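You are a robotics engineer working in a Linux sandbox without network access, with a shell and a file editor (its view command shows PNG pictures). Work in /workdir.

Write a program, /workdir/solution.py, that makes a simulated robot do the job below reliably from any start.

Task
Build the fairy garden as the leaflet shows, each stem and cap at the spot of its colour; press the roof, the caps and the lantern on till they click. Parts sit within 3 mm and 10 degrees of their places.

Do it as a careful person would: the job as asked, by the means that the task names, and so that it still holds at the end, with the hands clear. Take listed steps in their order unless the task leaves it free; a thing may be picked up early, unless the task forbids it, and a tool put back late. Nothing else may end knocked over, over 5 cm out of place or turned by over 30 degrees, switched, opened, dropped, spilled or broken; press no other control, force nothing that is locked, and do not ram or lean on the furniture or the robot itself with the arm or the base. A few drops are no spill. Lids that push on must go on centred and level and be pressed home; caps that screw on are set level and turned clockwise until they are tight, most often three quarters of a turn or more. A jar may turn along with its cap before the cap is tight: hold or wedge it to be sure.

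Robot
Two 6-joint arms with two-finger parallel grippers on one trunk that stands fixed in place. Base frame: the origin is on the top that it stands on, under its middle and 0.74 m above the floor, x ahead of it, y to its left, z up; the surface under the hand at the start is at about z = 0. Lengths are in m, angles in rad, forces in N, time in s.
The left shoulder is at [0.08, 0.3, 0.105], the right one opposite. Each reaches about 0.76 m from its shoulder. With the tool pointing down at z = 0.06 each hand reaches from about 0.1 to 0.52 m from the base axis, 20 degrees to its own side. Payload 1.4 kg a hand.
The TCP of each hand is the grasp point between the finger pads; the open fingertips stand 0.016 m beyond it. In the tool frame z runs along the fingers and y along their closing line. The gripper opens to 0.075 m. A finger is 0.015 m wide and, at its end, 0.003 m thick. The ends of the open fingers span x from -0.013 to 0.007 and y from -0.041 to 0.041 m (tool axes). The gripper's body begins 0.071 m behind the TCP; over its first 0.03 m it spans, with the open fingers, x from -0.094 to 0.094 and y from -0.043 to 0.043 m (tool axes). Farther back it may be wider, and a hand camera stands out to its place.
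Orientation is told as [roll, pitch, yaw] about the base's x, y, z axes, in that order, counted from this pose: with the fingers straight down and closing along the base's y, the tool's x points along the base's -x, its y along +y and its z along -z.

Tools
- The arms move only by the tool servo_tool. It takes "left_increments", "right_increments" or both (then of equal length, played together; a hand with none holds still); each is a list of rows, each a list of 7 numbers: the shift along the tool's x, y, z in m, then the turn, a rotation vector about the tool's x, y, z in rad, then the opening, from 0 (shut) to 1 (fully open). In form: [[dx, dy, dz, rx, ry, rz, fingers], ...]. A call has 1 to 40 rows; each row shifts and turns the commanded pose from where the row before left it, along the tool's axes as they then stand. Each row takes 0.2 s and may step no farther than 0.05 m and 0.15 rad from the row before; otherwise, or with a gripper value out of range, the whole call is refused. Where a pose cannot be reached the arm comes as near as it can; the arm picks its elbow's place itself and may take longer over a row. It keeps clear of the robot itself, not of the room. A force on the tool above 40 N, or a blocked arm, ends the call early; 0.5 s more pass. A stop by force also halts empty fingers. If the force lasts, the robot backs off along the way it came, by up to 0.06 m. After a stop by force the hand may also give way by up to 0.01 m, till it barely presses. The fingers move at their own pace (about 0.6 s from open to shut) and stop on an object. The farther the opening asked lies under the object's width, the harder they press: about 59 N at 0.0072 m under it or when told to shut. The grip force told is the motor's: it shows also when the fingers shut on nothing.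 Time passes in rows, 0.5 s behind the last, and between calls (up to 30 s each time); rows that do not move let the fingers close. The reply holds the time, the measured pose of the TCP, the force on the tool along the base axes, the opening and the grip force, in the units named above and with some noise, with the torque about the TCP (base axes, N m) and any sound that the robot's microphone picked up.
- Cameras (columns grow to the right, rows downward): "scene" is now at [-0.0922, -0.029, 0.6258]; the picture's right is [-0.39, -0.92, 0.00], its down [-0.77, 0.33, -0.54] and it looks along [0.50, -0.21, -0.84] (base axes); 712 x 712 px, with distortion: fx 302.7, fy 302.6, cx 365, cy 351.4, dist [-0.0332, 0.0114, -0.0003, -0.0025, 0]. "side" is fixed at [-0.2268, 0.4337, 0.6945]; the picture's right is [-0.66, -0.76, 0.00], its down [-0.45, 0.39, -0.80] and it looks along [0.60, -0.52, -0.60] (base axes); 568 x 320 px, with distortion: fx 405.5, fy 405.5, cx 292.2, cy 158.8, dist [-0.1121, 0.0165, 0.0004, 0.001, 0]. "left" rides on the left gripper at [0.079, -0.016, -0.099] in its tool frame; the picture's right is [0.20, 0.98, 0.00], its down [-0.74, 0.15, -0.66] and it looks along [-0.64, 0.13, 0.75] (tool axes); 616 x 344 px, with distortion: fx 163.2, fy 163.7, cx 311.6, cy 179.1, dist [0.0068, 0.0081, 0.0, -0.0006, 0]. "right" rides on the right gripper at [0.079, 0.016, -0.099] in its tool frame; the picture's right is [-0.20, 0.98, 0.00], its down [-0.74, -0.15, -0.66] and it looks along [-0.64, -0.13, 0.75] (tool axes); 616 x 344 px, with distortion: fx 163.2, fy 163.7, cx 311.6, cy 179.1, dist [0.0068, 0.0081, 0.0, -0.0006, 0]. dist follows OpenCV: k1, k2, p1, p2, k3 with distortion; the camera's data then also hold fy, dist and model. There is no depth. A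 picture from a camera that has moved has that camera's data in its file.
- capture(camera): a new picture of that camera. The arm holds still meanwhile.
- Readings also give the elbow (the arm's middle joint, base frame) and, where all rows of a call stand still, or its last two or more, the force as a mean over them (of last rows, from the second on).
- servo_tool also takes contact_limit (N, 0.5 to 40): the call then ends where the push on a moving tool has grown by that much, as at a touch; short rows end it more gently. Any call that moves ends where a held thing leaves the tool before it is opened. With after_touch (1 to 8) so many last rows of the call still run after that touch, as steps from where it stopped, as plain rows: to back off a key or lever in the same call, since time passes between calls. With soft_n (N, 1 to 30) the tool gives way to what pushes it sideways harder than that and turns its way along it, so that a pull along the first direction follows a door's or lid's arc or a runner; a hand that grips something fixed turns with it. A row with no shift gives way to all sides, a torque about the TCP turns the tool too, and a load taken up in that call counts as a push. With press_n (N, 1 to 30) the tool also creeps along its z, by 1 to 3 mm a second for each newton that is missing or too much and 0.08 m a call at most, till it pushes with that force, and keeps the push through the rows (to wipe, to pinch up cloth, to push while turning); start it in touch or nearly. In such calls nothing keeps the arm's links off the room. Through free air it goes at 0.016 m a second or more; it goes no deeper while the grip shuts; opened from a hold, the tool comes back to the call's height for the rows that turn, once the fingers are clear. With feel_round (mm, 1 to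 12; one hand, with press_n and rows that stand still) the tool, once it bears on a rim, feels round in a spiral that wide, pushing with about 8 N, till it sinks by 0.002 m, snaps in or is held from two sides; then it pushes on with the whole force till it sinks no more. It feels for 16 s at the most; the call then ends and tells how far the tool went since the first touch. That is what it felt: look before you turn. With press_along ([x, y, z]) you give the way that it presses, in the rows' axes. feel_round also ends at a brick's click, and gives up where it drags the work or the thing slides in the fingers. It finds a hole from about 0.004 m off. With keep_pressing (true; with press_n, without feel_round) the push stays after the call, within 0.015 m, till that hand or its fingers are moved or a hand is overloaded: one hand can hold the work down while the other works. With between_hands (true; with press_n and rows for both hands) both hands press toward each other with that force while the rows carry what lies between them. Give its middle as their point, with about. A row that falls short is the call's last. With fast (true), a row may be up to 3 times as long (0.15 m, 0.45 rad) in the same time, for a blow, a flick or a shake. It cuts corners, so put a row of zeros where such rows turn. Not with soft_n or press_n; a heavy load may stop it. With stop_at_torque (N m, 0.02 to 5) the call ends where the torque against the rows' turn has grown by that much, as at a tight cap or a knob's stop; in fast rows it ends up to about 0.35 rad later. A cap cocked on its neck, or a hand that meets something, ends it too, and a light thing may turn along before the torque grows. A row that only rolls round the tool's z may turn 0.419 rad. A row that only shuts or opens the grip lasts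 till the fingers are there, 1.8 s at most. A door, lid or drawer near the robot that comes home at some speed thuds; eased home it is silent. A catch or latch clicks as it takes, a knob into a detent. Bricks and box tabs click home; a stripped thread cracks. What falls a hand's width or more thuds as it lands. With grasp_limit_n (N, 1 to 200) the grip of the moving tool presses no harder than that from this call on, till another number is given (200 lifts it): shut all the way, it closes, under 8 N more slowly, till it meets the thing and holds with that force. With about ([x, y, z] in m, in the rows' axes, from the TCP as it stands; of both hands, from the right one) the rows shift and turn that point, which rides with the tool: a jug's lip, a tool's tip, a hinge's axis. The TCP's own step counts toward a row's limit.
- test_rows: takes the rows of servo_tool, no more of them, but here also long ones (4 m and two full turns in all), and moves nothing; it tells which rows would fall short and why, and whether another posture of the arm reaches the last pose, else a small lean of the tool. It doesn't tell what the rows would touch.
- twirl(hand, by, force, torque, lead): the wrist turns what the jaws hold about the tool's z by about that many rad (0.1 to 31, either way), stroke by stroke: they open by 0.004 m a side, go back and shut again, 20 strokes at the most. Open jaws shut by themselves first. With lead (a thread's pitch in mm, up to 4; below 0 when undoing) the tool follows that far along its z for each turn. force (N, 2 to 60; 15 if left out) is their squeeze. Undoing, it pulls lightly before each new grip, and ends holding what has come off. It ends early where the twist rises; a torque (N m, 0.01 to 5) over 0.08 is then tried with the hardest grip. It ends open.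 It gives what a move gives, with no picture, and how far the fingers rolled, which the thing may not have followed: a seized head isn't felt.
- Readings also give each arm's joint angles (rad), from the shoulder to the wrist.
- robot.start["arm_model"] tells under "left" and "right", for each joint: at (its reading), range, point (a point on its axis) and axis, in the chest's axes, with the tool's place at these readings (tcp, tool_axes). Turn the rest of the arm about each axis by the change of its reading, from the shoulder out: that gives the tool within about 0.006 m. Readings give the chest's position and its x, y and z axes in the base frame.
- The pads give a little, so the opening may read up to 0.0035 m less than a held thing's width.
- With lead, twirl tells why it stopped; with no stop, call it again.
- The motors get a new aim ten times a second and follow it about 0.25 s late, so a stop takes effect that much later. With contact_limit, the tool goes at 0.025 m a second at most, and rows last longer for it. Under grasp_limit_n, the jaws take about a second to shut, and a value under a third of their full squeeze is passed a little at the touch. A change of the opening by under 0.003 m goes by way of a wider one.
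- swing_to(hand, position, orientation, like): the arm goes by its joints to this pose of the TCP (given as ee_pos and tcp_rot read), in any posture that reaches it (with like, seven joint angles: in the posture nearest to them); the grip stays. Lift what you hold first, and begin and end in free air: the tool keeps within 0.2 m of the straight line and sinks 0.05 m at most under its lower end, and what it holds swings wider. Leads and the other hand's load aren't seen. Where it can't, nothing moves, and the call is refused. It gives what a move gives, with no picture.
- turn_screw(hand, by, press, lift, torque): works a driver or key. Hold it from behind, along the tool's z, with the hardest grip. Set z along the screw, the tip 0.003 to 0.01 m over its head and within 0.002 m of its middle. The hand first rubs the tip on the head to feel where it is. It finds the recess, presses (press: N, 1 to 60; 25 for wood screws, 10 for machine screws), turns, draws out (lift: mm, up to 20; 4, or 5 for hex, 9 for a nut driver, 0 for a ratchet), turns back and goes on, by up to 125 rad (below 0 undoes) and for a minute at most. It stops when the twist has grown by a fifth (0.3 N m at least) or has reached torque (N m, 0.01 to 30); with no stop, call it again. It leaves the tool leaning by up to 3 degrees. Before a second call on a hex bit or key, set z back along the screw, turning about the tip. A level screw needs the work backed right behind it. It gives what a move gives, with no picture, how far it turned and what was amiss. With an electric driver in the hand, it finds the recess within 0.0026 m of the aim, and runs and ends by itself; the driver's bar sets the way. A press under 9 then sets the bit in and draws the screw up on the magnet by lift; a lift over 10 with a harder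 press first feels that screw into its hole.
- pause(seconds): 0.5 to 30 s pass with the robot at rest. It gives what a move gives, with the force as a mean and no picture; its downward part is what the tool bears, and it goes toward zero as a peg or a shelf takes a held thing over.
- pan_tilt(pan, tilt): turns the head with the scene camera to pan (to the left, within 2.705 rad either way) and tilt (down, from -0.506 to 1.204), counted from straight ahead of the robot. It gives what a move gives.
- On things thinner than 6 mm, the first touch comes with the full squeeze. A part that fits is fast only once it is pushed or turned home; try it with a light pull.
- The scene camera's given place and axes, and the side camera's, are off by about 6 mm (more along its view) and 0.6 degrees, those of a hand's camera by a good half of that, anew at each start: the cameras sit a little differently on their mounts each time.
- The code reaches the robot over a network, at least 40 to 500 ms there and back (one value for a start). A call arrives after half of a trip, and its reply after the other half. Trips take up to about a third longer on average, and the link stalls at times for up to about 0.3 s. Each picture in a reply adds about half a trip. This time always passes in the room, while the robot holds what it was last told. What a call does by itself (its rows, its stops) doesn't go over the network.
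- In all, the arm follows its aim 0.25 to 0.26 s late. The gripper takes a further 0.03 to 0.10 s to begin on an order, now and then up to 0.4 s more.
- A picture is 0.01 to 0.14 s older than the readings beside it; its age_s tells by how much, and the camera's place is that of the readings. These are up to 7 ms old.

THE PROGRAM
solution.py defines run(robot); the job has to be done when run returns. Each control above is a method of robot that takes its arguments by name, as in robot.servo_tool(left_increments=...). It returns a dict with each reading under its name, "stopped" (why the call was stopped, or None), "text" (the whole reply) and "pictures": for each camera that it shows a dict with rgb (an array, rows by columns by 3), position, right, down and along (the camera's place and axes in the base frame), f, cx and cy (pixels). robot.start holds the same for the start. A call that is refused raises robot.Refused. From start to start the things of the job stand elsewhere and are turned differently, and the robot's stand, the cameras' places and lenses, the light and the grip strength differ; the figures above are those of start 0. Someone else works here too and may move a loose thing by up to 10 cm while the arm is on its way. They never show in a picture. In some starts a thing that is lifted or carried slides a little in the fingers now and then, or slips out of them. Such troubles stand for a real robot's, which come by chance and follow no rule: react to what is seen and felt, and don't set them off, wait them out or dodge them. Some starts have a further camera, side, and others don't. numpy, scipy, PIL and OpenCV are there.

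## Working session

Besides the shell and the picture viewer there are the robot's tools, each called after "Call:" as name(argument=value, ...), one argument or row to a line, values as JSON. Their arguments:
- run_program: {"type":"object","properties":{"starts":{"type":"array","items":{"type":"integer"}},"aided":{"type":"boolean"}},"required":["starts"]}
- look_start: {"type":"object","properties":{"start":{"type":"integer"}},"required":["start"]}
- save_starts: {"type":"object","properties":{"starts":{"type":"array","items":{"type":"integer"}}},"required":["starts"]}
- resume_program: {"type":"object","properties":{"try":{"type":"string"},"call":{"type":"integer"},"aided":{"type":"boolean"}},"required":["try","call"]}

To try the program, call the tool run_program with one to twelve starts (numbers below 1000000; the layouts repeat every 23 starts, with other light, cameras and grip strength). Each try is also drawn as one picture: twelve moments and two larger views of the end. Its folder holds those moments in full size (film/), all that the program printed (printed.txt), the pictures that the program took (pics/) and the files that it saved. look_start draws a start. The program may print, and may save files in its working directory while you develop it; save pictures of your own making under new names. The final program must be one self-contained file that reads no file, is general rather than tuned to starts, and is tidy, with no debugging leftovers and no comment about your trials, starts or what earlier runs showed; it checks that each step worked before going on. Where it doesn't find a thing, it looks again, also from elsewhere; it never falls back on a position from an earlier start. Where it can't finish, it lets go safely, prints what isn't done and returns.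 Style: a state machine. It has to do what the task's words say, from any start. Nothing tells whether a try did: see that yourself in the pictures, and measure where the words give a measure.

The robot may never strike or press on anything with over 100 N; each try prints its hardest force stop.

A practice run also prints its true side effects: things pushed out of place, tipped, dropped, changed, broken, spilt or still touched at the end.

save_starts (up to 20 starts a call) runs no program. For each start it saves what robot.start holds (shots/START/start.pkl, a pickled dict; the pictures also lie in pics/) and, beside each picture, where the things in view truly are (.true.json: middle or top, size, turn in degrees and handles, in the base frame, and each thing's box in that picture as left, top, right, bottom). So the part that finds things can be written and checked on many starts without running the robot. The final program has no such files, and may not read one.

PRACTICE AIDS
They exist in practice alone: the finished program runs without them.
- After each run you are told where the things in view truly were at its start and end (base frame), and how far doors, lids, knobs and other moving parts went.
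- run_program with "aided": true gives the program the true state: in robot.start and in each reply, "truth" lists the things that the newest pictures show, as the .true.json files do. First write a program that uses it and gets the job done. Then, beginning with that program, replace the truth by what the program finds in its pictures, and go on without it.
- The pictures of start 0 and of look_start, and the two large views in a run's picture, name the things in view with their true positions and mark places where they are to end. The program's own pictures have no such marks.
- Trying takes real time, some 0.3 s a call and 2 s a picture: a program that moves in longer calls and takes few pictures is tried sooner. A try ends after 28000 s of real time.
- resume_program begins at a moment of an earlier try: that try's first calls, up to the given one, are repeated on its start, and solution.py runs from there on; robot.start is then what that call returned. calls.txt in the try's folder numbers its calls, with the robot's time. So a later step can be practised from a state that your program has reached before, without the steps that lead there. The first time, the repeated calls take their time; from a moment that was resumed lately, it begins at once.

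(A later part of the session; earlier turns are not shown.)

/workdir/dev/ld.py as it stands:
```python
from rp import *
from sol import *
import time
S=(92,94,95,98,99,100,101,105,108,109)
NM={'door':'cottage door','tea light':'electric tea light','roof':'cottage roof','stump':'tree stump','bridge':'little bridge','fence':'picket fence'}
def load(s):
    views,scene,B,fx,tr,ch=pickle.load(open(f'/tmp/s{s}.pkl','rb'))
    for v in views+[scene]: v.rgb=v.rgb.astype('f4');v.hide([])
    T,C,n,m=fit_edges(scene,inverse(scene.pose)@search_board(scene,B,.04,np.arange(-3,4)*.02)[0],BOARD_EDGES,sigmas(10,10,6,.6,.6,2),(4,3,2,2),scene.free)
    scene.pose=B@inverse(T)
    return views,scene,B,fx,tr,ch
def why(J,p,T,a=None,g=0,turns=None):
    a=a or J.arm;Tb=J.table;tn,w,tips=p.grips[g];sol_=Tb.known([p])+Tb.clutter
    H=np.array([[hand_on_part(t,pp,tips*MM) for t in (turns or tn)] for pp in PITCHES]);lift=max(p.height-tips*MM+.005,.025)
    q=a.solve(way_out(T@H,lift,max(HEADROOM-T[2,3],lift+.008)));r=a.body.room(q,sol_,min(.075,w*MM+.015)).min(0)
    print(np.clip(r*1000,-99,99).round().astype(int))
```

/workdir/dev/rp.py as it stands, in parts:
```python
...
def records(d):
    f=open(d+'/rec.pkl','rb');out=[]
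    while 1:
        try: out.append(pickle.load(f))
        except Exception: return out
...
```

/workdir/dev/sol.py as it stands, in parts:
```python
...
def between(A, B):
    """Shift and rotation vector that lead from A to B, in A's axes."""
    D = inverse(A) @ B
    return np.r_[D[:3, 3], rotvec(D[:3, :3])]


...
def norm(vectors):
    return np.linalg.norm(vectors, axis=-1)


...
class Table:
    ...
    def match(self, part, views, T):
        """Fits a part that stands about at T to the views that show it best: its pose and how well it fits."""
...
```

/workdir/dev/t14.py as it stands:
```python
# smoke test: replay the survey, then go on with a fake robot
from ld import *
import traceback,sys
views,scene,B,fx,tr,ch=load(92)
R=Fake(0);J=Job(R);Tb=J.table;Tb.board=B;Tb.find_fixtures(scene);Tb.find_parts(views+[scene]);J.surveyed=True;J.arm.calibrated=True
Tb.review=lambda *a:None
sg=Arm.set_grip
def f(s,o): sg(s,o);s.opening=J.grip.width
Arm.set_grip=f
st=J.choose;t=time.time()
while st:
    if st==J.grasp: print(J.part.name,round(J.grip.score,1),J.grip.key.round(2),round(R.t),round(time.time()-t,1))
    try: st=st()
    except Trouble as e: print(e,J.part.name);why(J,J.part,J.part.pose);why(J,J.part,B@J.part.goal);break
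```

```bash
cd /workdir/dev; sed -i 's/^Tb.review=lambda \*a:None/Tb.review=lambda *a:None;Tb.match_turn=lambda p,v,T:T/' t14.py; python t14.py
```

```text
door -10.5 [12.   -0.6   3.14] 6 0.1
tea light -5.2 [ 9.   -0.3   2.88] 49 1.3
lower storey -5.8 [ 9.   -0.3   2.09] 88 2.6
upper storey -6.2 [ 9.   -0.6   2.09] 130 3.6
roof -6.7 [ 9.   -1.2   2.36] 173 4.5
chimney pot -7.0 [ 9.   -0.6   2.09] 237 5.8
lamp post -7.0 [ 9.   -0.3   1.31] 298 7.3
tall stem -5.2 [ 9.   -0.3   1.31] 362 8.8
medium stem -5.4 [ 9.   -0.3   1.05] 408 9.6
short stem -7.4 [ 9.   -1.2   1.05] 454 10.4
lantern -7.6 [ 9.   -1.2   1.05] 502 11.1
no free way purple cap
[[-99 -99 -99 -99 -99 -99 -99 -99 -99 -99 -15 -15 -15  -1  -3 -99 -99 -99 -99 -99   4  -8 -33 -47]
 [  4   4 -99 -99 -99 -99 -99 -99  -2  -9  -7  -8  -7   1 -99 -99 -99 -99 -99 -99   4   3   4   4]
 [  4   4   4   4   4   4   4   4   4   1   4   4   2   4 -99 -99 -99 -99 -99 -99   4   4   4   4]
 [  4   4   4   4   4   4   4   4   4   4   4   4   4   4 -99 -99 -99 -99 -99 -99 -99   4   4   4]
 [  4   4   4   4   4   4   4   4   4   4   4   4   4   4 -99 -99 -99 -99 -99 -99 -99   4   4   4]
 [  4   4   4   4   4   4   4   4   4   4   4   4   4 -99 -99 -99 -99 -99 -99 -99 -99   4   4   4]
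 [  5   5   5   5   5   5   5   5   5   5   5   5   5 -99 -99 -99 -99 -99 -99 -99 -99 -99   5   5]
 [  5   5   5   5   5   5   5   5   5   5   5   5 -99 -99 -99 -99 -99 -99 -99 -99 -99 -99 -11   5]
 [  5   5   5   5   5   2   1   4   5   5   5 -99 -99 -99 -99 -99 -99 -99 -99 -99 -99 -99 -99   5]
 [-10 -10  -7   5   5 -17 -20 -16   5   5   0 -99 -99 -99 -99 -99 -99 -99 -99 -99 -99 -99 -99 -99]
 [-99 -28 -28 -12 -12 -28 -22 -18 -12 -12 -99 -99 -99 -99 -99 -99 -99 -99 -99 -99 -99 -99 -99 -99]]
[[ 18 -99 -99 -99 -99 -99 -99 -99 -99 -99 -99 -99 -31 -31 -31 -99 -99 -99 -99 -99 -99 -99  18  18]
 [ 18 -99 -99 -99 -99 -99 -99 -99 -99 -99 -99 -99 -14 -14 -15 -99 -99 -99 -99 -99 -99 -99  18  18]
 [ 18  18 -99 -99 -99 -99 -99 -99 -99 -99 -99  -6  -2  -3  -6 -99 -99 -99 -99 -99 -99 -99  18  18]
 [ 18  18  18 -99 -99 -99 -99 -99 -99 -99   8   5   9   9   4 -99 -99 -99 -99 -99 -99 -99  18  18]
 [ 18  18  18  18  18  18  18  18  18  18  18  17  18  18  16 -99 -99 -99 -99 -99 -99 -99  18  18]
 [  9  -2   2  18  18  18  18  18  18  18  18  18  18  18 -99 -99 -99 -99 -99 -99 -99 -99 -99  18]
 [  0 -21 -10  18  18  18  18  18  18  18  18  18  18  18 -99 -99 -99 -99 -99 -99 -99 -99 -99  18]
 [ -3 -20  -8   4  18  18  18  18  18  18  18  18  18 -99 -99 -99 -99 -99 -99 -99 -99 -99 -99 -99]
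 [-23 -23 -20  -2  18  18  18  18  18  18  18  18  18 -99 -99 -99 -99 -99 -99 -99 -99 -99 -99 -99]
 [-99 -37 -32   1  18  18  18  18  18  18  18  18 -99 -99 -99 -99 -99 -99 -99 -99 -99 -99 -99 -99]
 [-99 -39 -31   1  14  18  18  18  18  18  18  18 -99 -99 -99 -99 -99 -99 -99 -99 -99 -99 -99 -99]]
```

Call:
run_program(
  starts=[92,94,19,1,4,11],
  aided=true,
)

```text
start 92: the program ran to its end; ended at 2798 s after 2150 calls; force stops 0; side effects: none; picture: runs/014_start92/film.png
truly, at the start (base frame, m): garden base middle [0.327, -0.189, 0.015], turned -78.0 degrees; electric tea light middle [0.139, -0.073, 0.017], turned -102.0 degrees; lower storey middle [0.286, 0.013, 0.023], turned -90.0 degrees; upper storey middle [0.38, 0.015, 0.019], turned -90.0 degrees; chimney pot middle [0.44, 0.014, 0.01], turned -62.0 degrees; cottage door middle [0.213, 0.12, 0.025], turned -99.0 degrees; picket fence middle [0.253, 0.113, 0.021], turned -99.0 degrees; picket fence middle [0.292, 0.107, 0.021], turned -99.0 degrees; picket fence middle [0.332, 0.101, 0.021], turned -99.0 degrees; tall stem middle [0.38, -0.407, 0.03], turned -107.0 degrees; medium stem middle [0.406, -0.474, 0.023], turned -66.0 degrees; short stem middle [0.419, -0.525, 0.016], turned -106.0 degrees; lamp post middle [0.428, -0.388, 0.033], turned -85.0 degrees; tree stump middle [0.489, -0.52, 0.01], turned -89.0 degrees; little bridge middle [0.151, -0.373, 0.016], turned -98.0 degrees; cottage roof middle [0.462, 0.111, 0.032], turned -76.0 degrees
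truly, at the end (base frame, m): garden base middle [0.327, -0.189, 0.015], turned -78.0 degrees; electric tea light middle [0.158, -0.302, 0.017], turned -167.0 degrees; lower storey middle [0.154, -0.303, 0.023], turned -102.0 degrees; upper storey middle [0.38, 0.015, 0.019], turned -90.0 degrees; chimney pot middle [0.44, 0.014, 0.01], turned -62.0 degrees; cottage door middle [0.234, -0.327, 0.003], turned -69.0 degrees; picket fence middle [0.232, -0.294, 0.018], turned -155.0 degrees; picket fence middle [0.267, -0.265, 0.029], turned 102.0 degrees; picket fence middle [0.336, 0.104, 0.021], turned -99.0 degrees; tall stem middle [0.411, -0.192, 0.029], turned 6.0 degrees; medium stem middle [0.379, -0.311, 0.028], turned -12.0 degrees; short stem middle [0.468, -0.504, 0.016], turned -105.0 degrees; lamp post middle [0.235, -0.252, 0.008], turned -3.0 degrees; tree stump middle [0.196, -0.3, 0.01], turned -132.0 degrees; little bridge middle [0.222, -0.332, 0.015], turned -144.0 degrees; cottage roof middle [0.462, 0.111, 0.032], turned -76.0 degrees
door insert doesn't go in
tea light insert doesn't go in
lower storey insert doesn't go in
lamp post insert doesn't go in
short stem grasp not gripped
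short stem grasp not gripped
stump seat out of reach
bridge insert doesn't go in
fence grasp out of reach
fence grasp not gripped
fence insert doesn't go in
not done: door
not done: tea light
not done: lower storey
not done: upper storey
not done: roof
not done: chimney pot
not done: lamp post
not done: short stem
not done: lantern
not done: blue cap
not done: stump
not done: bridge
not done: fence
not done: fence
cpu 54 calls 2151

start 94: the program ran to its end; ended at 1405 s after 940 calls; force stops 0; side effects: none; picture: runs/014_start94/film.png
truly, at the start (base frame, m): garden base middle [0.293, -0.344, 0.015], turned -86.0 degrees; electric tea light middle [0.208, -0.131, 0.017], turned -113.0 degrees; lower storey middle [0.287, -0.139, 0.023], turned -84.0 degrees; upper storey middle [0.391, -0.146, 0.019], turned -98.0 degrees; chimney pot middle [0.392, -0.056, 0.01], turned -92.0 degrees; cottage door middle [0.227, -0.044, 0.025], turned -94.0 degrees; picket fence middle [0.267, -0.046, 0.021], turned -94.0 degrees; picket fence middle [0.307, -0.049, 0.021], turned -94.0 degrees; picket fence middle [0.347, -0.051, 0.021], turned -94.0 degrees; tall stem middle [0.44, -0.43, 0.03], turned -64.0 degrees; medium stem middle [0.44, -0.495, 0.023], turned -98.0 degrees; short stem middle [0.393, -0.588, 0.016], turned -87.0 degrees; lamp post middle [0.501, -0.558, 0.033], turned -114.0 degrees; tree stump middle [0.477, -0.692, 0.01], turned -127.0 degrees; little bridge middle [0.129, -0.518, 0.016], turned -68.0 degrees; cottage roof middle [0.471, -0.027, 0.032], turned -89.0 degrees
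truly, at the end (base frame, m): garden base middle [0.293, -0.344, 0.015], turned -86.0 degrees; electric tea light middle [0.323, -0.266, 0.037], turned -153.0 degrees; lower storey middle [0.325, -0.267, 0.043], turned -84.0 degrees; upper storey middle [0.325, -0.266, 0.078], turned -83.0 degrees; chimney pot middle [0.325, -0.266, 0.156], turned -107.0 degrees; cottage door middle [0.289, -0.269, 0.033], turned -88.0 degrees; picket fence middle [0.223, -0.411, 0.029], turned 94.0 degrees; picket fence middle [0.216, -0.303, 0.029], turned 94.0 degrees; picket fence middle [0.347, -0.051, 0.021], turned -92.0 degrees; tall stem middle [0.353, -0.392, 0.05], turned -59.0 degrees; medium stem middle [0.353, -0.452, 0.043], turned -95.0 degrees; short stem middle [0.082, -0.257, 0.013], turned -8.0 degrees; lamp post middle [0.255, -0.228, 0.053], turned -78.0 degrees; tree stump middle [0.159, -0.317, 0.013], turned -47.0 degrees; little bridge middle [0.262, -0.359, 0.029], turned -86.0 degrees; cottage roof middle [0.325, -0.266, 0.122], turned -113.0 degrees
blue cap seat out of reach
stump carry out of reach
fence grasp not gripped
fence grasp not gripped
not done: blue cap
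not done: stump
not done: fence
cpu 31 calls 941

start 19: the program ran to its end; ended at 2310 s after 1567 calls; force stops 2, the hardest at 40 N; side effects: none; picture: runs/014_start19/film.png
truly, at the start (base frame, m): garden base middle [0.331, -0.288, 0.015], turned -106.0 degrees; electric tea light middle [0.086, -0.152, 0.017], turned -90.0 degrees; lower storey middle [0.291, -0.085, 0.023], turned -90.0 degrees; upper storey middle [0.369, -0.084, 0.019], turned -91.0 degrees; chimney pot middle [0.492, -0.094, 0.01], turned -90.0 degrees; cottage door middle [0.224, -0.003, 0.025], turned -85.0 degrees; picket fence middle [0.264, 0.001, 0.021], turned -85.0 degrees; picket fence middle [0.303, 0.004, 0.021], turned -85.0 degrees; picket fence middle [0.343, 0.007, 0.021], turned -85.0 degrees; tall stem middle [0.391, -0.481, 0.03], turned -102.0 degrees; medium stem middle [0.392, -0.527, 0.023], turned -62.0 degrees; short stem middle [0.25, -0.484, 0.016], turned -129.0 degrees; lamp post middle [0.466, -0.485, 0.033], turned -67.0 degrees; tree stump middle [0.518, -0.607, 0.01], turned -93.0 degrees; little bridge middle [0.156, -0.477, 0.016], turned -72.0 degrees; cottage roof middle [0.432, 0.003, 0.032], turned -89.0 degrees
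truly, at the end (base frame, m): garden base middle [0.346, -0.232, 0.015], turned -96.0 degrees; electric tea light middle [0.39, -0.162, 0.037], turned -139.0 degrees; lower storey middle [0.487, -0.023, 0.027], turned -30.0 degrees; upper storey middle [0.412, 0.059, 0.05], turned 74.0 degrees; chimney pot middle [0.305, -0.079, 0.01], turned -87.0 degrees; cottage door middle [0.204, -0.295, 0.003], turned -132.0 degrees; picket fence middle [0.26, -0.123, 0.016], turned -94.0 degrees; picket fence middle [0.188, 0.055, 0.021], turned 4.0 degrees; picket fence middle [0.184, 0.095, 0.021], turned 4.0 degrees; tall stem middle [0.413, -0.214, 0.029], turned -36.0 degrees; medium stem middle [0.386, -0.349, 0.043], turned -36.0 degrees; short stem middle [0.328, -0.339, 0.036], turned -95.0 degrees; lamp post middle [0.33, -0.133, 0.053], turned -13.0 degrees; tree stump middle [0.274, -0.339, 0.03], turned -104.0 degrees; little bridge middle [0.313, -0.241, 0.029], turned -95.0 degrees; cottage roof middle [0.445, 0.049, 0.022], turned 73.0 degrees
door insert doesn't go in
lantern grasp stopped in row 8 (right hand): the arm was blocked; the commanded pose is now the measured one
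lantern grasp stopped in row 3 (right hand): the force on the tool passed its limit at 40 N (the readings are from after the stop); the commanded pose is now the measured one
purple cap grasp stopped in row 3 (right hand): the force on the tool passed its limit at 40 N (the readings are from after the stop); the commanded pose is now the measured one
purple cap grasp not gripped
yellow cap grasp not gripped
yellow cap grasp not gripped
fence grasp not gripped
fence grasp not gripped
fence grasp not gripped
fence seek not found
not done: door
not done: lantern
not done: purple cap
not done: yellow cap
not done: fence
not done: fence
cpu 44 calls 1568

start 1: the program ran to its end; ended at 1635 s after 1435 calls; force stops 1, the hardest at 40 N; side effects: none; picture: runs/014_start1/film.png
truly, at the start (base frame, m): garden base middle [0.259, -0.284, 0.015], turned -91.0 degrees; electric tea light middle [0.182, -0.09, 0.017], turned -99.0 degrees; lower storey middle [0.28, -0.095, 0.023], turned -92.0 degrees; upper storey middle [0.361, -0.091, 0.019], turned -115.0 degrees; chimney pot middle [0.45, -0.098, 0.01], turned -93.0 degrees; cottage door middle [0.232, -0.001, 0.025], turned -81.0 degrees; picket fence middle [0.272, 0.005, 0.021], turned -81.0 degrees; picket fence middle [0.311, 0.011, 0.021], turned -81.0 degrees; picket fence middle [0.351, 0.017, 0.021], turned -81.0 degrees; tall stem middle [0.37, -0.489, 0.03], turned -127.0 degrees; medium stem middle [0.403, -0.535, 0.023], turned -95.0 degrees; short stem middle [0.362, -0.637, 0.016], turned -128.0 degrees; lamp post middle [0.423, -0.384, 0.033], turned -59.0 degrees; tree stump middle [0.497, -0.555, 0.01], turned -98.0 degrees; little bridge middle [0.109, -0.478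, 0.016], turned -95.0 degrees; cottage roof middle [0.431, 0.023, 0.032], turned -96.0 degrees
truly, at the end (base frame, m): garden base middle [0.259, -0.284, 0.015], turned -91.0 degrees; electric tea light middle [0.177, -0.273, 0.037], turned -161.0 degrees; lower storey middle [0.298, -0.209, 0.043], turned -91.0 degrees; upper storey middle [0.298, -0.21, 0.078], turned -91.0 degrees; chimney pot middle [0.372, -0.169, 0.01], turned -54.0 degrees; cottage door middle [0.263, -0.209, 0.033], turned -93.0 degrees; picket fence middle [0.187, -0.235, 0.029], turned -91.0 degrees; picket fence middle [0.188, -0.18, 0.029], turned -91.0 degrees; picket fence middle [0.184, -0.335, 0.033], turned -93.0 degrees; tall stem middle [0.314, -0.337, 0.05], turned -99.0 degrees; medium stem middle [0.308, -0.397, 0.043], turned -84.0 degrees; short stem middle [0.124, -0.291, 0.008], turned -151.0 degrees; lamp post middle [0.232, -0.165, 0.053], turned 93.0 degrees; tree stump middle [0.196, -0.396, 0.03], turned -131.0 degrees; little bridge middle [0.227, -0.295, 0.029], turned -91.0 degrees; cottage roof middle [0.298, -0.21, 0.122], turned -128.0 degrees
tea light insert doesn't go in
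upper storey grasp not gripped
chimney pot grasp stopped in row 3 (right hand): the force on the tool passed its limit at 40 N (the readings are from after the stop); the commanded pose is now the measured one
chimney pot grasp not gripped
short stem insert doesn't go in
not done: tea light
not done: chimney pot
not done: short stem
not done: blue cap
cpu 38 calls 1436

start 4: the program ran to its end; ended at 1667 s after 1497 calls; force stops 0; side effects: none; picture: runs/014_start4/film.png
truly, at the start (base frame, m): garden base middle [0.347, -0.288, 0.015], turned -91.0 degrees; electric tea light middle [0.101, -0.147, 0.017], turned -118.0 degrees; lower storey middle [0.31, -0.101, 0.023], turned -89.0 degrees; upper storey middle [0.4, -0.097, 0.019], turned -79.0 degrees; chimney pot middle [0.457, -0.077, 0.01], turned -92.0 degrees; cottage door middle [0.205, 0.01, 0.025], turned -94.0 degrees; picket fence middle [0.244, 0.007, 0.021], turned -94.0 degrees; picket fence middle [0.284, 0.004, 0.021], turned -94.0 degrees; picket fence middle [0.324, 0.001, 0.021], turned -94.0 degrees; tall stem middle [0.265, -0.485, 0.03], turned -53.0 degrees; medium stem middle [0.362, -0.527, 0.023], turned -108.0 degrees; short stem middle [0.315, -0.577, 0.016], turned -114.0 degrees; lamp post middle [0.448, -0.492, 0.033], turned -107.0 degrees; tree stump middle [0.572, -0.584, 0.01], turned -122.0 degrees; little bridge middle [0.172, -0.522, 0.016], turned -77.0 degrees; cottage roof middle [0.436, 0.023, 0.032], turned -79.0 degrees
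truly, at the end (base frame, m): garden base middle [0.347, -0.288, 0.015], turned -91.0 degrees; electric tea light middle [0.194, -0.292, 0.017], turned -166.0 degrees; lower storey middle [0.384, -0.213, 0.043], turned -89.0 degrees; upper storey middle [0.384, -0.213, 0.078], turned -90.0 degrees; chimney pot middle [0.383, -0.214, 0.156], turned -107.0 degrees; cottage door middle [0.234, -0.303, 0.003], turned -105.0 degrees; picket fence middle [0.222, -0.262, 0.005], turned 119.0 degrees; picket fence middle [0.274, -0.185, 0.029], turned -91.0 degrees; picket fence middle [0.273, -0.241, 0.029], turned -91.0 degrees; tall stem middle [0.402, -0.341, 0.05], turned -25.0 degrees; medium stem middle [0.397, -0.401, 0.043], turned -92.0 degrees; short stem middle [0.166, -0.308, 0.013], turned -113.0 degrees; lamp post middle [0.319, -0.17, 0.053], turned -46.0 degrees; tree stump middle [0.285, -0.401, 0.03], turned -123.0 degrees; little bridge middle [0.315, -0.3, 0.029], turned -91.0 degrees; cottage roof middle [0.384, -0.213, 0.122], turned -109.0 degrees
door insert doesn't go in
tea light insert doesn't go in
blue cap seat out of reach
fence insert doesn't go in
not done: door
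not done: tea light
not done: blue cap
not done: fence
cpu 39 calls 1498

start 11: the program ran to its end; ended at 1282 s after 1060 calls; force stops 1, the hardest at 41 N; side effects: fg fence0 is still touched; picture: runs/014_start11/film.png
truly, at the start (base frame, m): garden base middle [0.273, -0.338, 0.015], turned -94.0 degrees; electric tea light middle [0.189, -0.141, 0.017], turned -112.0 degrees; lower storey middle [0.299, -0.138, 0.023], turned -94.0 degrees; upper storey middle [0.468, -0.265, 0.019], turned -75.0 degrees; chimney pot middle [0.401, -0.199, 0.01], turned -95.0 degrees; cottage door middle [0.196, -0.056, 0.025], turned -91.0 degrees; picket fence middle [0.236, -0.056, 0.021], turned -91.0 degrees; picket fence middle [0.276, -0.057, 0.021], turned -91.0 degrees; picket fence middle [0.316, -0.057, 0.021], turned -91.0 degrees; tall stem middle [0.461, -0.487, 0.03], turned -95.0 degrees; medium stem middle [0.388, -0.603, 0.023], turned -93.0 degrees; short stem middle [0.462, -0.655, 0.016], turned -108.0 degrees; lamp post middle [0.487, -0.535, 0.033], turned -110.0 degrees; tree stump middle [0.514, -0.644, 0.01], turned -117.0 degrees; little bridge middle [0.213, -0.541, 0.016], turned -81.0 degrees; cottage roof middle [0.479, -0.045, 0.032], turned -102.0 degrees
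truly, at the end (base frame, m): garden base middle [0.273, -0.338, 0.015], turned -94.0 degrees; electric tea light middle [0.311, -0.269, 0.04], turned -140.0 degrees; lower storey middle [0.336, -0.324, 0.046], turned -160.0 degrees; upper storey middle [0.297, -0.287, 0.048], turned -55.0 degrees; chimney pot middle [0.438, -0.185, 0.01], turned -119.0 degrees; cottage door middle [0.276, -0.263, 0.033], turned -94.0 degrees; picket fence middle [0.21, -0.226, 0.125], turned 90.0 degrees; picket fence middle [0.275, -0.052, 0.021], turned -91.0 degrees; picket fence middle [0.315, -0.052, 0.021], turned -91.0 degrees; tall stem middle [0.468, -0.444, 0.009], turned 22.0 degrees; medium stem middle [0.434, -0.552, 0.008], turned -17.0 degrees; short stem middle [0.295, -0.497, 0.008], turned -27.0 degrees; lamp post middle [0.251, -0.218, 0.053], turned -91.0 degrees; tree stump middle [0.219, -0.437, 0.03], turned -156.0 degrees; little bridge middle [0.24, -0.348, 0.029], turned -94.0 degrees; cottage roof middle [0.203, -0.242, 0.052], turned -71.0 degrees
chimney pot grasp not gripped
chimney pot grasp not gripped
tall stem grasp not gripped
tall stem seek not found
medium stem grasp not gripped
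medium stem seek not found
short stem grasp not gripped
short stem insert stopped in row 4 (right hand): the held thing left the tool; the commanded pose is now the measured one
fence carry stopped in row 5 (right hand): the force on the tool passed its limit at 41 N (the readings are from after the stop); the commanded pose is now the measured one
fence recover out of reach
not done: chimney pot
not done: tall stem
not done: medium stem
not done: short stem
not done: purple cap
not done: yellow cap
not done: blue cap
not done: fence
not done: fence
not done: fence
cpu 36 calls 1061
```

```bash
cd /workdir/dev; cat > lg.py <<'E'
from ld import *
import sys,re
def log(d):
    f=open(d+'/log.pkl','rb');out=[]
    while 1:
        try: out.append(pickle.load(f))
        except Exception: return out
def mm(A,B):
    v=between(A,B);return '(%.1f %.1f %.1f|%.1f %.1f %.1f)'%(*v[:3]*1000,*np.degrees(v[3:]))
def rd(s): return sorted(glob.glob(f'/workdir/runs/*{s}' if '_' in str(s) else f'/workdir/runs/*_start{s}'))[-1]
def show(d,only=None):
    out='';name=None
    for e in log(d):
        t=e['tag']
        if t=='state': name=e['name']
        if only and not any(o in str(name) for o in only): continue
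        if t=='grip': out+=f"\n{e['call']} {e['name']} s{e['score']:.0f} k{e['key'][0]:.0f} p{e['key'][1]/2:.2f} t{np.degrees(e['key'][2]):.0f}"
        if t=='review' and (e['quality']<.5 or norm(e['T'][:3,3]-e['old'][:3,3])>.004): out+=f" [rev {e['name']} q{e['quality']:.2f} {norm(e['T'][:3,3]-e['old'][:3,3])*1000:.0f}mm]"
        if t=='grasp': out+=f" G q{e['quality']:.2f} o{e['opening']*1000:.1f} P:"
        if t=='probe': out+=f" {e['sunk']*1000:.1f}"
        if t=='press': out+=f" F{e['force'][2]:.0f}/{(e['mouth'][2,3]-e['at'][2,3])*1000:.1f}"+('C' if 'click' in e['text'] else '')
        if t=='verify': out+=f" V q{e['quality']:.2f}"+mm(e['old'],e['T'])
    print(d[-12:],out)
if __name__=='__main__':
    for s in sys.argv[1].split(','): show(rd(s),sys.argv[2:])
E
python lg.py 94,4
```

```text
/014_start94 
34 door s-7 k9 p-0.15 t90 [rev fence q0.59 10mm]
36 door s-7 k9 p-0.15 t90 [rev fence q0.94 17mm] G q0.61 o23.0 P: 5.6 F2/5.8 F7/8.0 V q0.77(0.4 -0.0 -0.0|-0.0 0.0 -0.4)
76 tea light s-6 k9 p-0.30 t135 [rev fence q0.66 5mm] G q0.67 o32.3 P: 3.0 F3/5.4 F8/5.9 V q0.72(-0.3 -0.1 0.0|0.2 0.1 -0.0)
116 lower storey s-6 k9 p-0.15 t105 [rev fence q1.07 6mm] G q0.75 o53.3 P: 5.0 F3/5.2 F9/5.8 V q0.72(-0.3 -0.7 0.0|-0.3 0.2 1.2)
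151 upper storey s-6 k9 p-0.15 t105 [rev fence q0.09 27mm] G q0.85 o48.3 P: 5.3 F3/5.9 F6/6.6 V q0.86(-0.1 0.7 0.0|-0.4 0.0 0.1)
188 roof s-6 k9 p-0.45 t120 G q0.70 o17.9 P: -0.3 -0.5 -0.5 4.5 F3/4.6 F9/5.3 F13/5.7 F16/7.1 F21/9.0 F25/10.1 V q0.69(1.4 -1.6 0.1|-0.3 -0.1 0.0)
274 chimney pot s-7 k9 p-0.45 t120 G q0.60 o15.4 P: -2.3 -2.2 -2.6 -2.8 -1.9 -2.3 5.5 F2/5.5 F6/6.1 V q0.72(-1.6 3.2 0.0|-0.0 -0.0 0.0)
395 lamp post s-7 k9 p-0.60 t60 G q0.84 o10.7 P: 5.5 F3/7.7 F7/9.0 V q0.75(-1.2 -1.6 0.0|-0.2 0.2 0.0)
438 tall stem s-6 k9 p-0.30 t75 G q0.60 o13.1 P: -0.6 -1.3 -0.8 4.7 F1/5.3 F6/8.5 V q0.75(-0.1 -0.4 -0.0|-0.0 -0.0 -0.0)
524 medium stem s-6 k9 p-0.30 t60 G q0.59 o13.0 P: -0.7 6.4 F2/8.3 F8/8.9 V q0.71(0.0 -0.2 0.0|-0.0 -0.1 0.0)
589 short stem s-6 k9 p-0.30 t45 G q0.62 o13.0 P: 6.6 F-0/10.2 F7/10.8 V q0.71(-0.0 -0.3 0.0|-0.0 0.0 0.0)
630 lantern s-7 k9 p-0.15 t60
632 lantern s-7 k9 p-0.15 t60 G q0.82 o19.8 P: 5.8 F2/6.0 F6/7.4 F13/7.5 F17/7.8 F22/9.0 F27/10.8 V q0.58(0.2 1.6 -0.0|-0.0 0.0 0.2)
677 purple cap s-7 k9 p-0.15 t45 G q0.73 o40.5 P: 5.0 F3/5.2 F7/5.6 F14/7.0 F22/7.1 F23/7.8 F27/10.0 V q0.77(-0.1 -0.4 0.0|0.0 -0.0 -0.0)
724 yellow cap s-8 k9 p-0.15 t45 G q0.70 o34.9 P: 5.1 F2/6.5 F7/6.8 F12/8.0 F19/8.1 F24/8.2 F26/12.1 V q0.69(-0.3 -0.1 -0.0|0.0 -0.0 0.0)
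763 blue cap s-9 k9 p-0.75 t30 G q0.71 o28.3 P: 6.1 F2/6.0 F7/8.4 F12/12.5
802 stump s-9 k9 p-0.75 t30 G q0.69 o25.0 P:
823 bridge s-9 k9 p0.15 t0 G q0.63 o19.2 P: 4.8 F3/7.8 F8/8.2 V q0.76(1.4 0.3 -0.0|-0.0 -0.0 0.8)
860 fence s-9 k9 p-0.00 t180 [rev fence q0.92 13mm]
862 fence s-9 k9 p-0.00 t180 G q0.35 o0.0 P:
872 fence s-9 k9 p-0.00 t180 G q0.30 o0.0 P:
882 fence s-8 k9 p-0.15 t180 [rev fence q0.31 9mm] G q0.71 o4.0 P: 6.0 F2/6.9 F5/7.4 V q0.69(-0.2 0.2 0.0|0.0 -0.0 -0.5)
911 fence s-7 k9 p-0.15 t180 [rev fence q0.63 6mm] G q0.65 o4.2 P: 5.5 F3/7.0 F8/7.5 V q0.74(-0.3 0.6 -0.0|0.0 -0.0 -0.5)
s/014_start4 
34 door s-7 k9 p-0.15 t90 [rev fence q0.60 9mm]
36 door s-7 k9 p-0.15 t90 [rev fence q0.87 12mm] G q0.56 o23.1 P: -0.1 0.1 -0.2 0.1 -0.2 0.7 -0.2 0.2 0.3 0.1 0.3 0.1 0.0
256 tea light s-6 k9 p-0.15 t135 G q0.65 o32.2 P: -0.6 0.0 -0.0 0.1 -0.5 0.1 -0.1 -0.0 -0.4 -0.3 -0.2 -0.1 0.1
472 lower storey s-6 k9 p-0.15 t120 [rev fence q1.28 4mm] G q0.77 o52.4 P: 1.8 1.7 2.5 F1/2.9 F7/5.4 V q0.75(-0.2 -0.0 0.0|-0.0 0.1 0.7)
539 upper storey s-6 k9 p-0.15 t120 [rev fence q0.89 18mm]
541 upper storey s-5 k9 p-0.15 t105 G q0.81 o48.4 P: 3.5 F2/3.6 F6/6.3 V q0.83(-0.1 -0.9 0.0|-0.1 0.0 -0.3)
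586 roof s-6 k9 p-0.45 t135 G q0.64 o17.9 P: 3.3 F2/5.2 F9/6.6 F14/7.1 F18/8.4 F21/12.0 F25/14.2 V q0.67(0.9 -1.2 0.0|-0.2 -0.1 0.0)
635 chimney pot s-7 k9 p-0.30 t120 G q0.70 o15.3 P: -1.7 5.2 F0/5.6 F9/6.6 V q0.67(-1.0 2.9 0.0|-0.0 0.0 0.0)
683 lamp post s-8 k9 p-0.75 t60 G q0.83 o10.5 P: 4.6 F4/9.4 F9/10.4 V q0.77(-1.0 -1.4 0.0|-0.1 0.2 0.0)
721 tall stem s-5 k9 p-0.15 t60 G q0.62 o13.3 P: 1.7 4.8 F2/6.9 F8/9.0 V q0.69(0.1 -0.5 -0.0|-0.1 -0.1 0.0)
763 medium stem s-5 k9 p-0.15 t60 G q0.63 o13.0 P: 4.4 F1/7.0 F8/9.2 V q0.69(0.2 -0.5 0.0|-0.1 -0.0 0.0)
810 short stem s-5 k9 p-0.15 t45 G q0.56 o12.7 P: 4.1 F2/7.8 F8/9.0 V q0.64(0.2 -0.3 0.0|-0.0 0.0 0.0)
851 lantern s-7 k9 p-0.15 t60 G q0.74 o18.7 P: 2.3 2.2 4.3 F3/4.7 F8/5.7 F13/6.4 F19/6.8 F22/7.8 F26/11.3 V q0.61(-0.1 1.0 -0.0|-0.0 0.0 1.2)
924 purple cap s-8 k9 p-0.15 t30 [rev yellow cap q0.97 5mm] G q0.70 o39.1 P: 4.6 F3/4.9 F9/5.7 F14/7.2 F18/7.7 F23/9.1 F27/12.2 V q0.71(-0.7 -0.5 0.0|0.0 0.0 -0.0)
960 yellow cap s-8 k9 p-0.15 t60 G q0.62 o33.3 P: 3.8 F3/5.2 F7/6.0 F11/7.7 F16/8.4 F23/8.9 F26/12.5 V q0.65(-0.5 -0.7 -0.0|-0.0 -0.0 -0.0)
1005 blue cap s-8 k9 p-0.60 t30 G q0.60 o27.6 P: -0.4 -0.5 4.3 F5/4.2 F8/4.8 F13/6.7 F18/9.7 F20/12.7
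1084 stump s-7 k9 p-0.60 t60 G q0.65 o24.7 P: 5.3 F4/9.0 F7/9.8 V q0.79(0.0 0.1 -0.0|0.1 -0.1 0.0)
1121 bridge s-8 k9 p0.15 t0 G q0.67 o19.1 P: -0.5 3.2 F2/5.7 F7/6.1 V q0.79(1.3 -0.0 -0.0|0.0 -0.0 -0.2)
1172 fence s-12 k9 p-0.60 t180 [rev fence q0.57 12mm] G q0.64 o4.2 P: 2.7 F3/6.8 F7/8.2 V q0.72(-1.3 -0.2 0.0|-0.0 -0.0 -0.4)
1215 fence s-10 k9 p0.15 t0 [rev fence q0.70 9mm]
1217 fence s-11 k9 p-0.30 t180 [rev fence q1.34 7mm] G q0.71 o4.2 P: 0.9 2.3 4.2 F3/5.5 F4/6.9 V q0.77(-0.5 -0.5 0.0|-0.0 0.0 1.0)
1279 fence s-8 k9 p-0.30 t180 G q0.69 o4.0 P: 2.5 2.5 0.4 0.9 0.8 0.7 1.7 1.2 0.6 0.6 0.5 1.3 0.5
```

View /workdir/runs/014_start94/film.png

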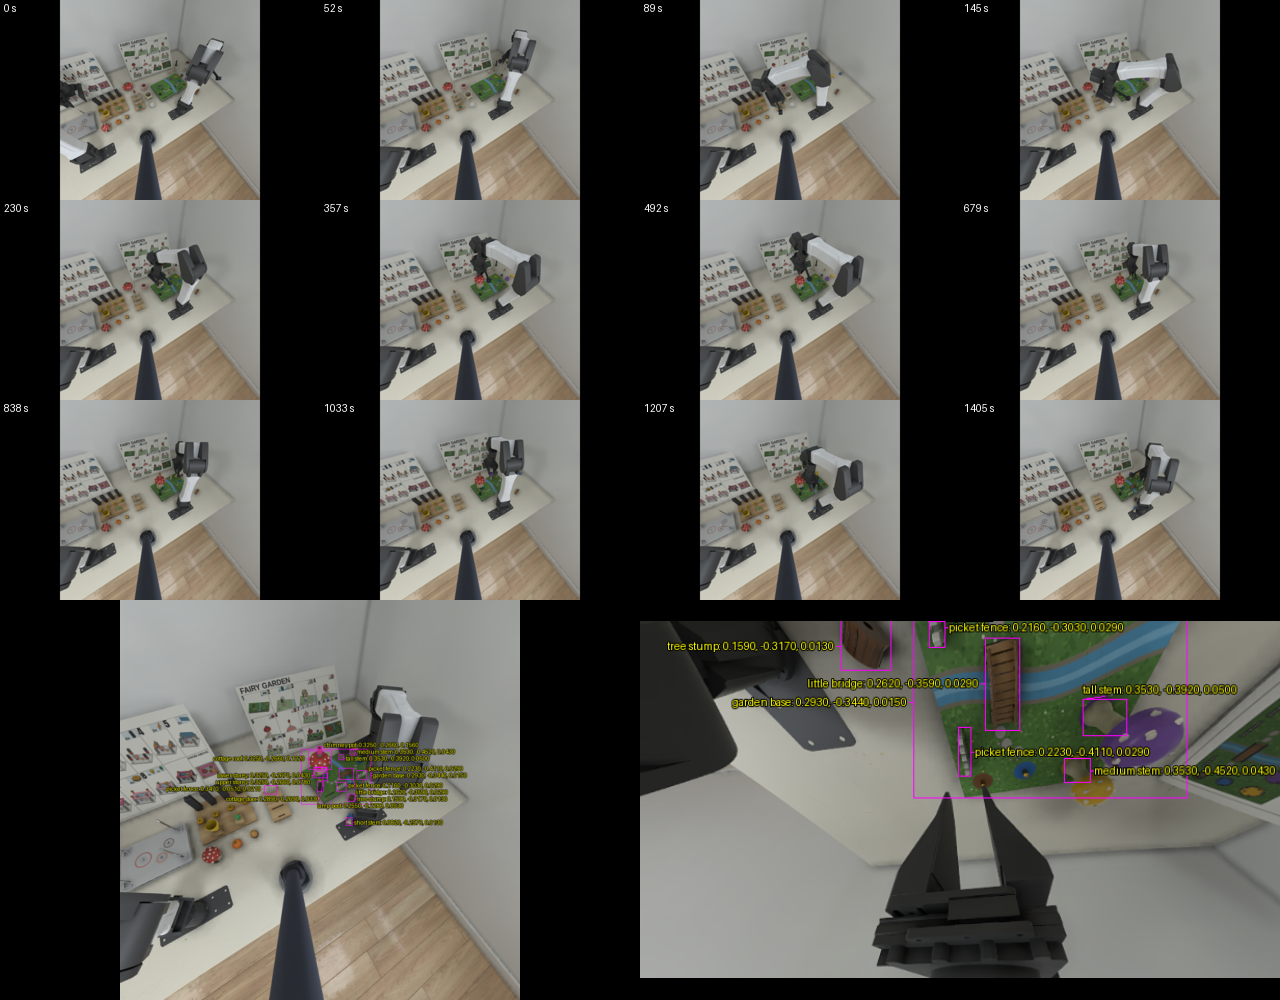

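```bash
cd /workdir/dev; cat > t15.py <<'E'
from lg import *
import collections
for s in (94,4,1,19,11,92):
    d=rd(s);L=log(d);st=[(e['call'],e['state'],e['name']) for e in L if e['tag']=='state'];out=''
    for n,nm,kw,r in records(d):
        ex=[l for l in r.get('text','').split('\n') if not re.match(r'(clock|left_|right_|chest|head pan|right joints|left joints|pictures)',l) and l.strip()]
        if ex and nm!='start':
            w=[x for x in st if x[0]<n][-1];out+=f'  {n} {w[1]} {w[2]}: '+' / '.join(ex)[:170]+'\n'
    print(s,'\n'+out[:2300 if s==94 else 900])
E
python t15.py
```

```text
94 
  5 find_room None: taken
  7 calibrate None: taken
  9 calibrate None: taken
  11 calibrate None: taken
  13 calibrate None: taken
  15 calibrate None: taken
  17 calibrate None: taken
  19 calibrate None: taken
  21 survey None: taken
  23 survey None: taken
  25 survey None: taken
  27 survey None: taken
  29 survey None: taken
  31 survey None: taken
  33 survey None: taken
  34 survey None: taken
  36 approach door: taken
  38 approach door: taken
  44 grasp door: taken
  48 carry door: taken
  50 carry door: taken
  52 insert door: taken
  56 insert door: taken
  59 insert door: taken
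  63 insert door: taken
  67 insert door: taken
  71 seat door: taken
  76 release door: taken
  78 approach tea light: taken
  86 grasp tea light: taken
  90 carry tea light: taken
  92 carry tea light: taken
  94 insert tea light: taken
  97 insert tea light: taken
  99 insert tea light: taken
  102 insert tea light: taken
  107 insert tea light: taken
  111 seat tea light: taken
  116 release tea light: taken
  118 approach lower storey: taken
  122 grasp lower storey: taken
  126 carry lower storey: taken
  130 carry lower storey: taken
  132 insert lower storey: taken
  136 insert lower storey: taken
  140 insert lower storey: taken
  142 insert lower storey: taken
  146 seat lower storey: taken
  151 release lower storey: taken
  153 approach upper storey: taken
  158 grasp upper storey: taken
  162 carry upper storey: taken
  165 carry upper storey: taken
  167 insert upper storey: taken
  171 insert upper storey: taken
  173 insert upper storey: taken
  176 insert upper storey: taken
  179 insert upper storey: taken
  183 seat upper storey: taken
  188 release upper storey: taken
  190 approach roof: taken
  198 grasp roof: taken
  202 carry roof: taken
  205 carry roof: taken
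  207 insert roof: taken
  211 insert roof: taken
  215 insert roof: taken
  217 insert roof: taken
  219 insert roof: taken
  223 insert roof: taken
  227 insert roof: taken
  230 insert roof: taken
  233 insert roof: taken
  235 insert roof: taken
  239 insert roof: taken
  241 insert roof: taken
  243 insert roof: taken
  245 insert roof: taken
  247 insert roof: taken
  251 insert roof: taken
  253 insert roof: taken
  256 insert roof: taken
  261 insert roof: taken
  264 seat roof: heard:
4 
  5 find_room None: taken
  7 calibrate None: taken
  9 calibrate None: taken
  11 calibrate None: taken
  13 calibrate None: taken
  15 calibrate None: taken
  17 calibrate None: taken
  19 calibrate None: taken
  21 survey None: taken
  23 survey None: taken
  25 survey None: taken
  27 survey None: taken
  29 survey None: taken
  31 survey None: taken
  33 survey None: taken
  34 survey None: taken
  36 approach door: taken
  38 approach door: taken
  46 grasp door: taken
  50 carry door: taken
  53 carry door: taken
  55 insert door: taken
  59 insert door: taken
  63 insert door: taken
  65 insert door: taken
  68 insert door: taken
  70 insert door: taken
  74 insert door: taken
  76 insert door: taken
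  78 insert door: taken
  82 insert door: taken
  84 insert door: taken
  86 insert door: taken
  90 insert door: taken
  94 insert door: taken
  98 insert door: taken
  101 insert d
1 
  5 find_room None: taken
  7 calibrate None: taken
  9 calibrate None: taken
  11 calibrate None: taken
  13 calibrate None: taken
  15 calibrate None: taken
  17 calibrate None: taken
  19 calibrate None: taken
  21 survey None: taken
  23 survey None: taken
  25 survey None: taken
  27 survey None: taken
  29 survey None: taken
  31 survey None: taken
  33 survey None: taken
  34 survey None: taken
  36 approach door: taken
  38 approach door: taken
  43 grasp door: taken
  47 carry door: taken
  49 carry door: taken
  51 insert door: taken
  55 insert door: taken
  58 insert door: taken
  60 insert door: taken
  62 insert door: taken
  65 insert door: taken
  69 insert door: taken
  73 insert door: taken
  78 insert door: taken
  80 insert door: taken
  84 insert door: taken
  88 insert door: taken
  91 insert door: taken
  94 insert door: taken
  96 insert door: taken
  100 insert d
19 
  5 find_room None: taken
  7 calibrate None: taken
  9 calibrate None: taken
  11 calibrate None: taken
  13 calibrate None: taken
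  15 calibrate None: taken
  17 calibrate None: taken
  19 calibrate None: taken
  21 survey None: taken
  23 survey None: taken
  25 survey None: taken
  27 survey None: taken
  29 survey None: taken
  31 survey None: taken
  33 survey None: taken
  34 survey None: taken
  36 approach door: taken
  38 approach door: taken
  48 grasp door: taken
  52 carry door: taken
  55 carry door: taken
  57 insert door: taken
  61 insert door: taken
  65 insert door: taken
  69 insert door: taken
  74 insert door: taken
  76 insert door: taken
  80 insert door: taken
  84 insert door: taken
  87 insert door: taken
  92 insert door: taken
  94 insert door: taken
  98 insert door: taken
  100 insert door: taken
  104 insert door: taken
  106 insert door: taken
  108 inser
11 
  5 find_room None: taken
  7 calibrate None: taken
  9 calibrate None: taken
  11 calibrate None: taken
  13 calibrate None: taken
  15 calibrate None: taken
  17 calibrate None: taken
  19 calibrate None: taken
  21 survey None: taken
  23 survey None: taken
  25 survey None: taken
  27 survey None: taken
  29 survey None: taken
  31 survey None: taken
  33 survey None: taken
  34 survey None: taken
  36 approach door: taken
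  38 approach door: taken
  44 grasp door: taken
  48 carry door: taken
  50 carry door: taken
  52 insert door: taken
  56 insert door: taken
  60 insert door: taken
  64 insert door: taken
  69 insert door: taken
  71 insert door: taken
  75 insert door: taken
  77 insert door: taken
  79 insert door: taken
  83 insert door: taken
  87 insert door: taken
  89 insert door: taken
  92 insert door: taken
  94 insert door: taken
  98 insert door: taken
  102 insert d
92 
  5 find_room None: taken
  7 calibrate None: taken
  9 calibrate None: taken
  11 calibrate None: taken
  13 calibrate None: taken
  15 calibrate None: taken
  17 calibrate None: taken
  19 calibrate None: taken
  21 survey None: taken
  23 survey None: taken
  25 survey None: taken
  27 survey None: taken
  29 survey None: taken
  31 survey None: taken
  33 survey None: taken
  34 survey None: taken
  36 approach door: taken
  45 grasp door: taken
  49 carry door: taken
  53 carry door: taken
  55 insert door: taken
  59 insert door: taken
  63 insert door: taken
  66 insert door: taken
  71 insert door: taken
  73 insert door: taken
  77 insert door: taken
  81 insert door: taken
  83 insert door: taken
  85 insert door: taken
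  89 insert door: taken
  91 insert door: taken
  93 insert door: taken
  95 insert door: taken
  98 insert door: taken
  100 insert door: taken
  103 insert do
```

```bash
cd /workdir/dev; sed -i 's/|pictures)/|pictures|taken|stopped)/; s/2300 if s==94 else 900/1100 if s==94 else 500/' t15.py; python t15.py; python - <<'E'
from lg import *
r=records(rd(94))[264][3];print({k:v for k,v in r.items() if 'hear' in k or 'sound' in k})
E
```

```text
94 
  264 seat roof: heard: snap
  667 seat lantern: heard: snap
  715 seat purple cap: heard: snap
  754 seat yellow cap: heard: snap
  796 seat blue cap: heard: snap
  797 seat blue cap: right hand out of reach, approached as far as the arm can: row 1 (row 1: the arm would meet the robot's body; short by 0.003 m and 0.017 rad)
  818 carry stump: right hand out of reach, approached as far as the arm can: row 9 (row 9: the arm would meet the robot's body; short by 0.009 m and 0.017 rad)

4 
  472 recover tea light: heard: thud
  625 seat roof: heard: snap
  914 seat lantern: heard: snap
  951 seat purple cap: heard: snap
  996 seat yellow cap: heard: snap
  1076 seat blue cap: heard: snap
  1079 seat blue cap: right hand out of reach, approached as far as the arm can: row 1 (row 1: the arm would meet the robot's body; short by 0.007 m and 0.035 rad)

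1 
  470 insert roof: heard: snap
  501 grasp chimney pot: stops so far: 1, the hardest at 40 N
  502 recover chimney pot: stops so far: 1, the hardest at 40 N
  503 recover chimney pot: stops so far: 1, the hardest at 40 N
  504 recover chimney pot: stops so far: 1, the hardest at 40 N
  505 approach chimney pot: stops so far: 1, the hardest at 40 N
  507 grasp chimney pot: stops so far: 1, the hardest at 40 N
  508 grasp chimney pot: stops so far: 1, the hardest at 40 N
  509 grasp chimney pot: s
19 
  272 recover door: heard: thud
  751 seat roof: heard: snap
  829 release chimney pot: heard: thud
  1243 grasp lantern: the right forearm leant on something, up to 8 N
  1244 grasp lantern: the right forearm leant on something, up to 21 N / stops so far: 1
  1245 recover lantern: stops so far: 1
  1246 recover lantern: stops so far: 1
  1247 recover lantern: stops so far: 1
  1248 approach lantern: stops so far: 1
  1250 grasp lantern: stops so far: 1
  1251 grasp lantern: stops so far: 1
  12
11 
  880 seat lantern: heard: snap
  1058 carry fence: stops so far: 1, the hardest at 41 N
  1059 recover fence: stops so far: 1, the hardest at 41 N
  1060 recover fence: stops so far: 1, the hardest at 41 N

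92 
  1615 seat stump: right hand out of reach, approached as far as the arm can: row 1 (row 1: the arm would meet the robot's body; short by 0.015 m and 0.052 rad)
  1875 grasp fence: right hand out of reach, approached as far as the arm can: row 5 (row 5: the arm would meet the other arm; short by 0.029 m and 0.07 rad) / the right forearm leant on som
  1877 recover fence: the left upper arm leant on something, up to 8 N

{'heard': 'snap'}
```

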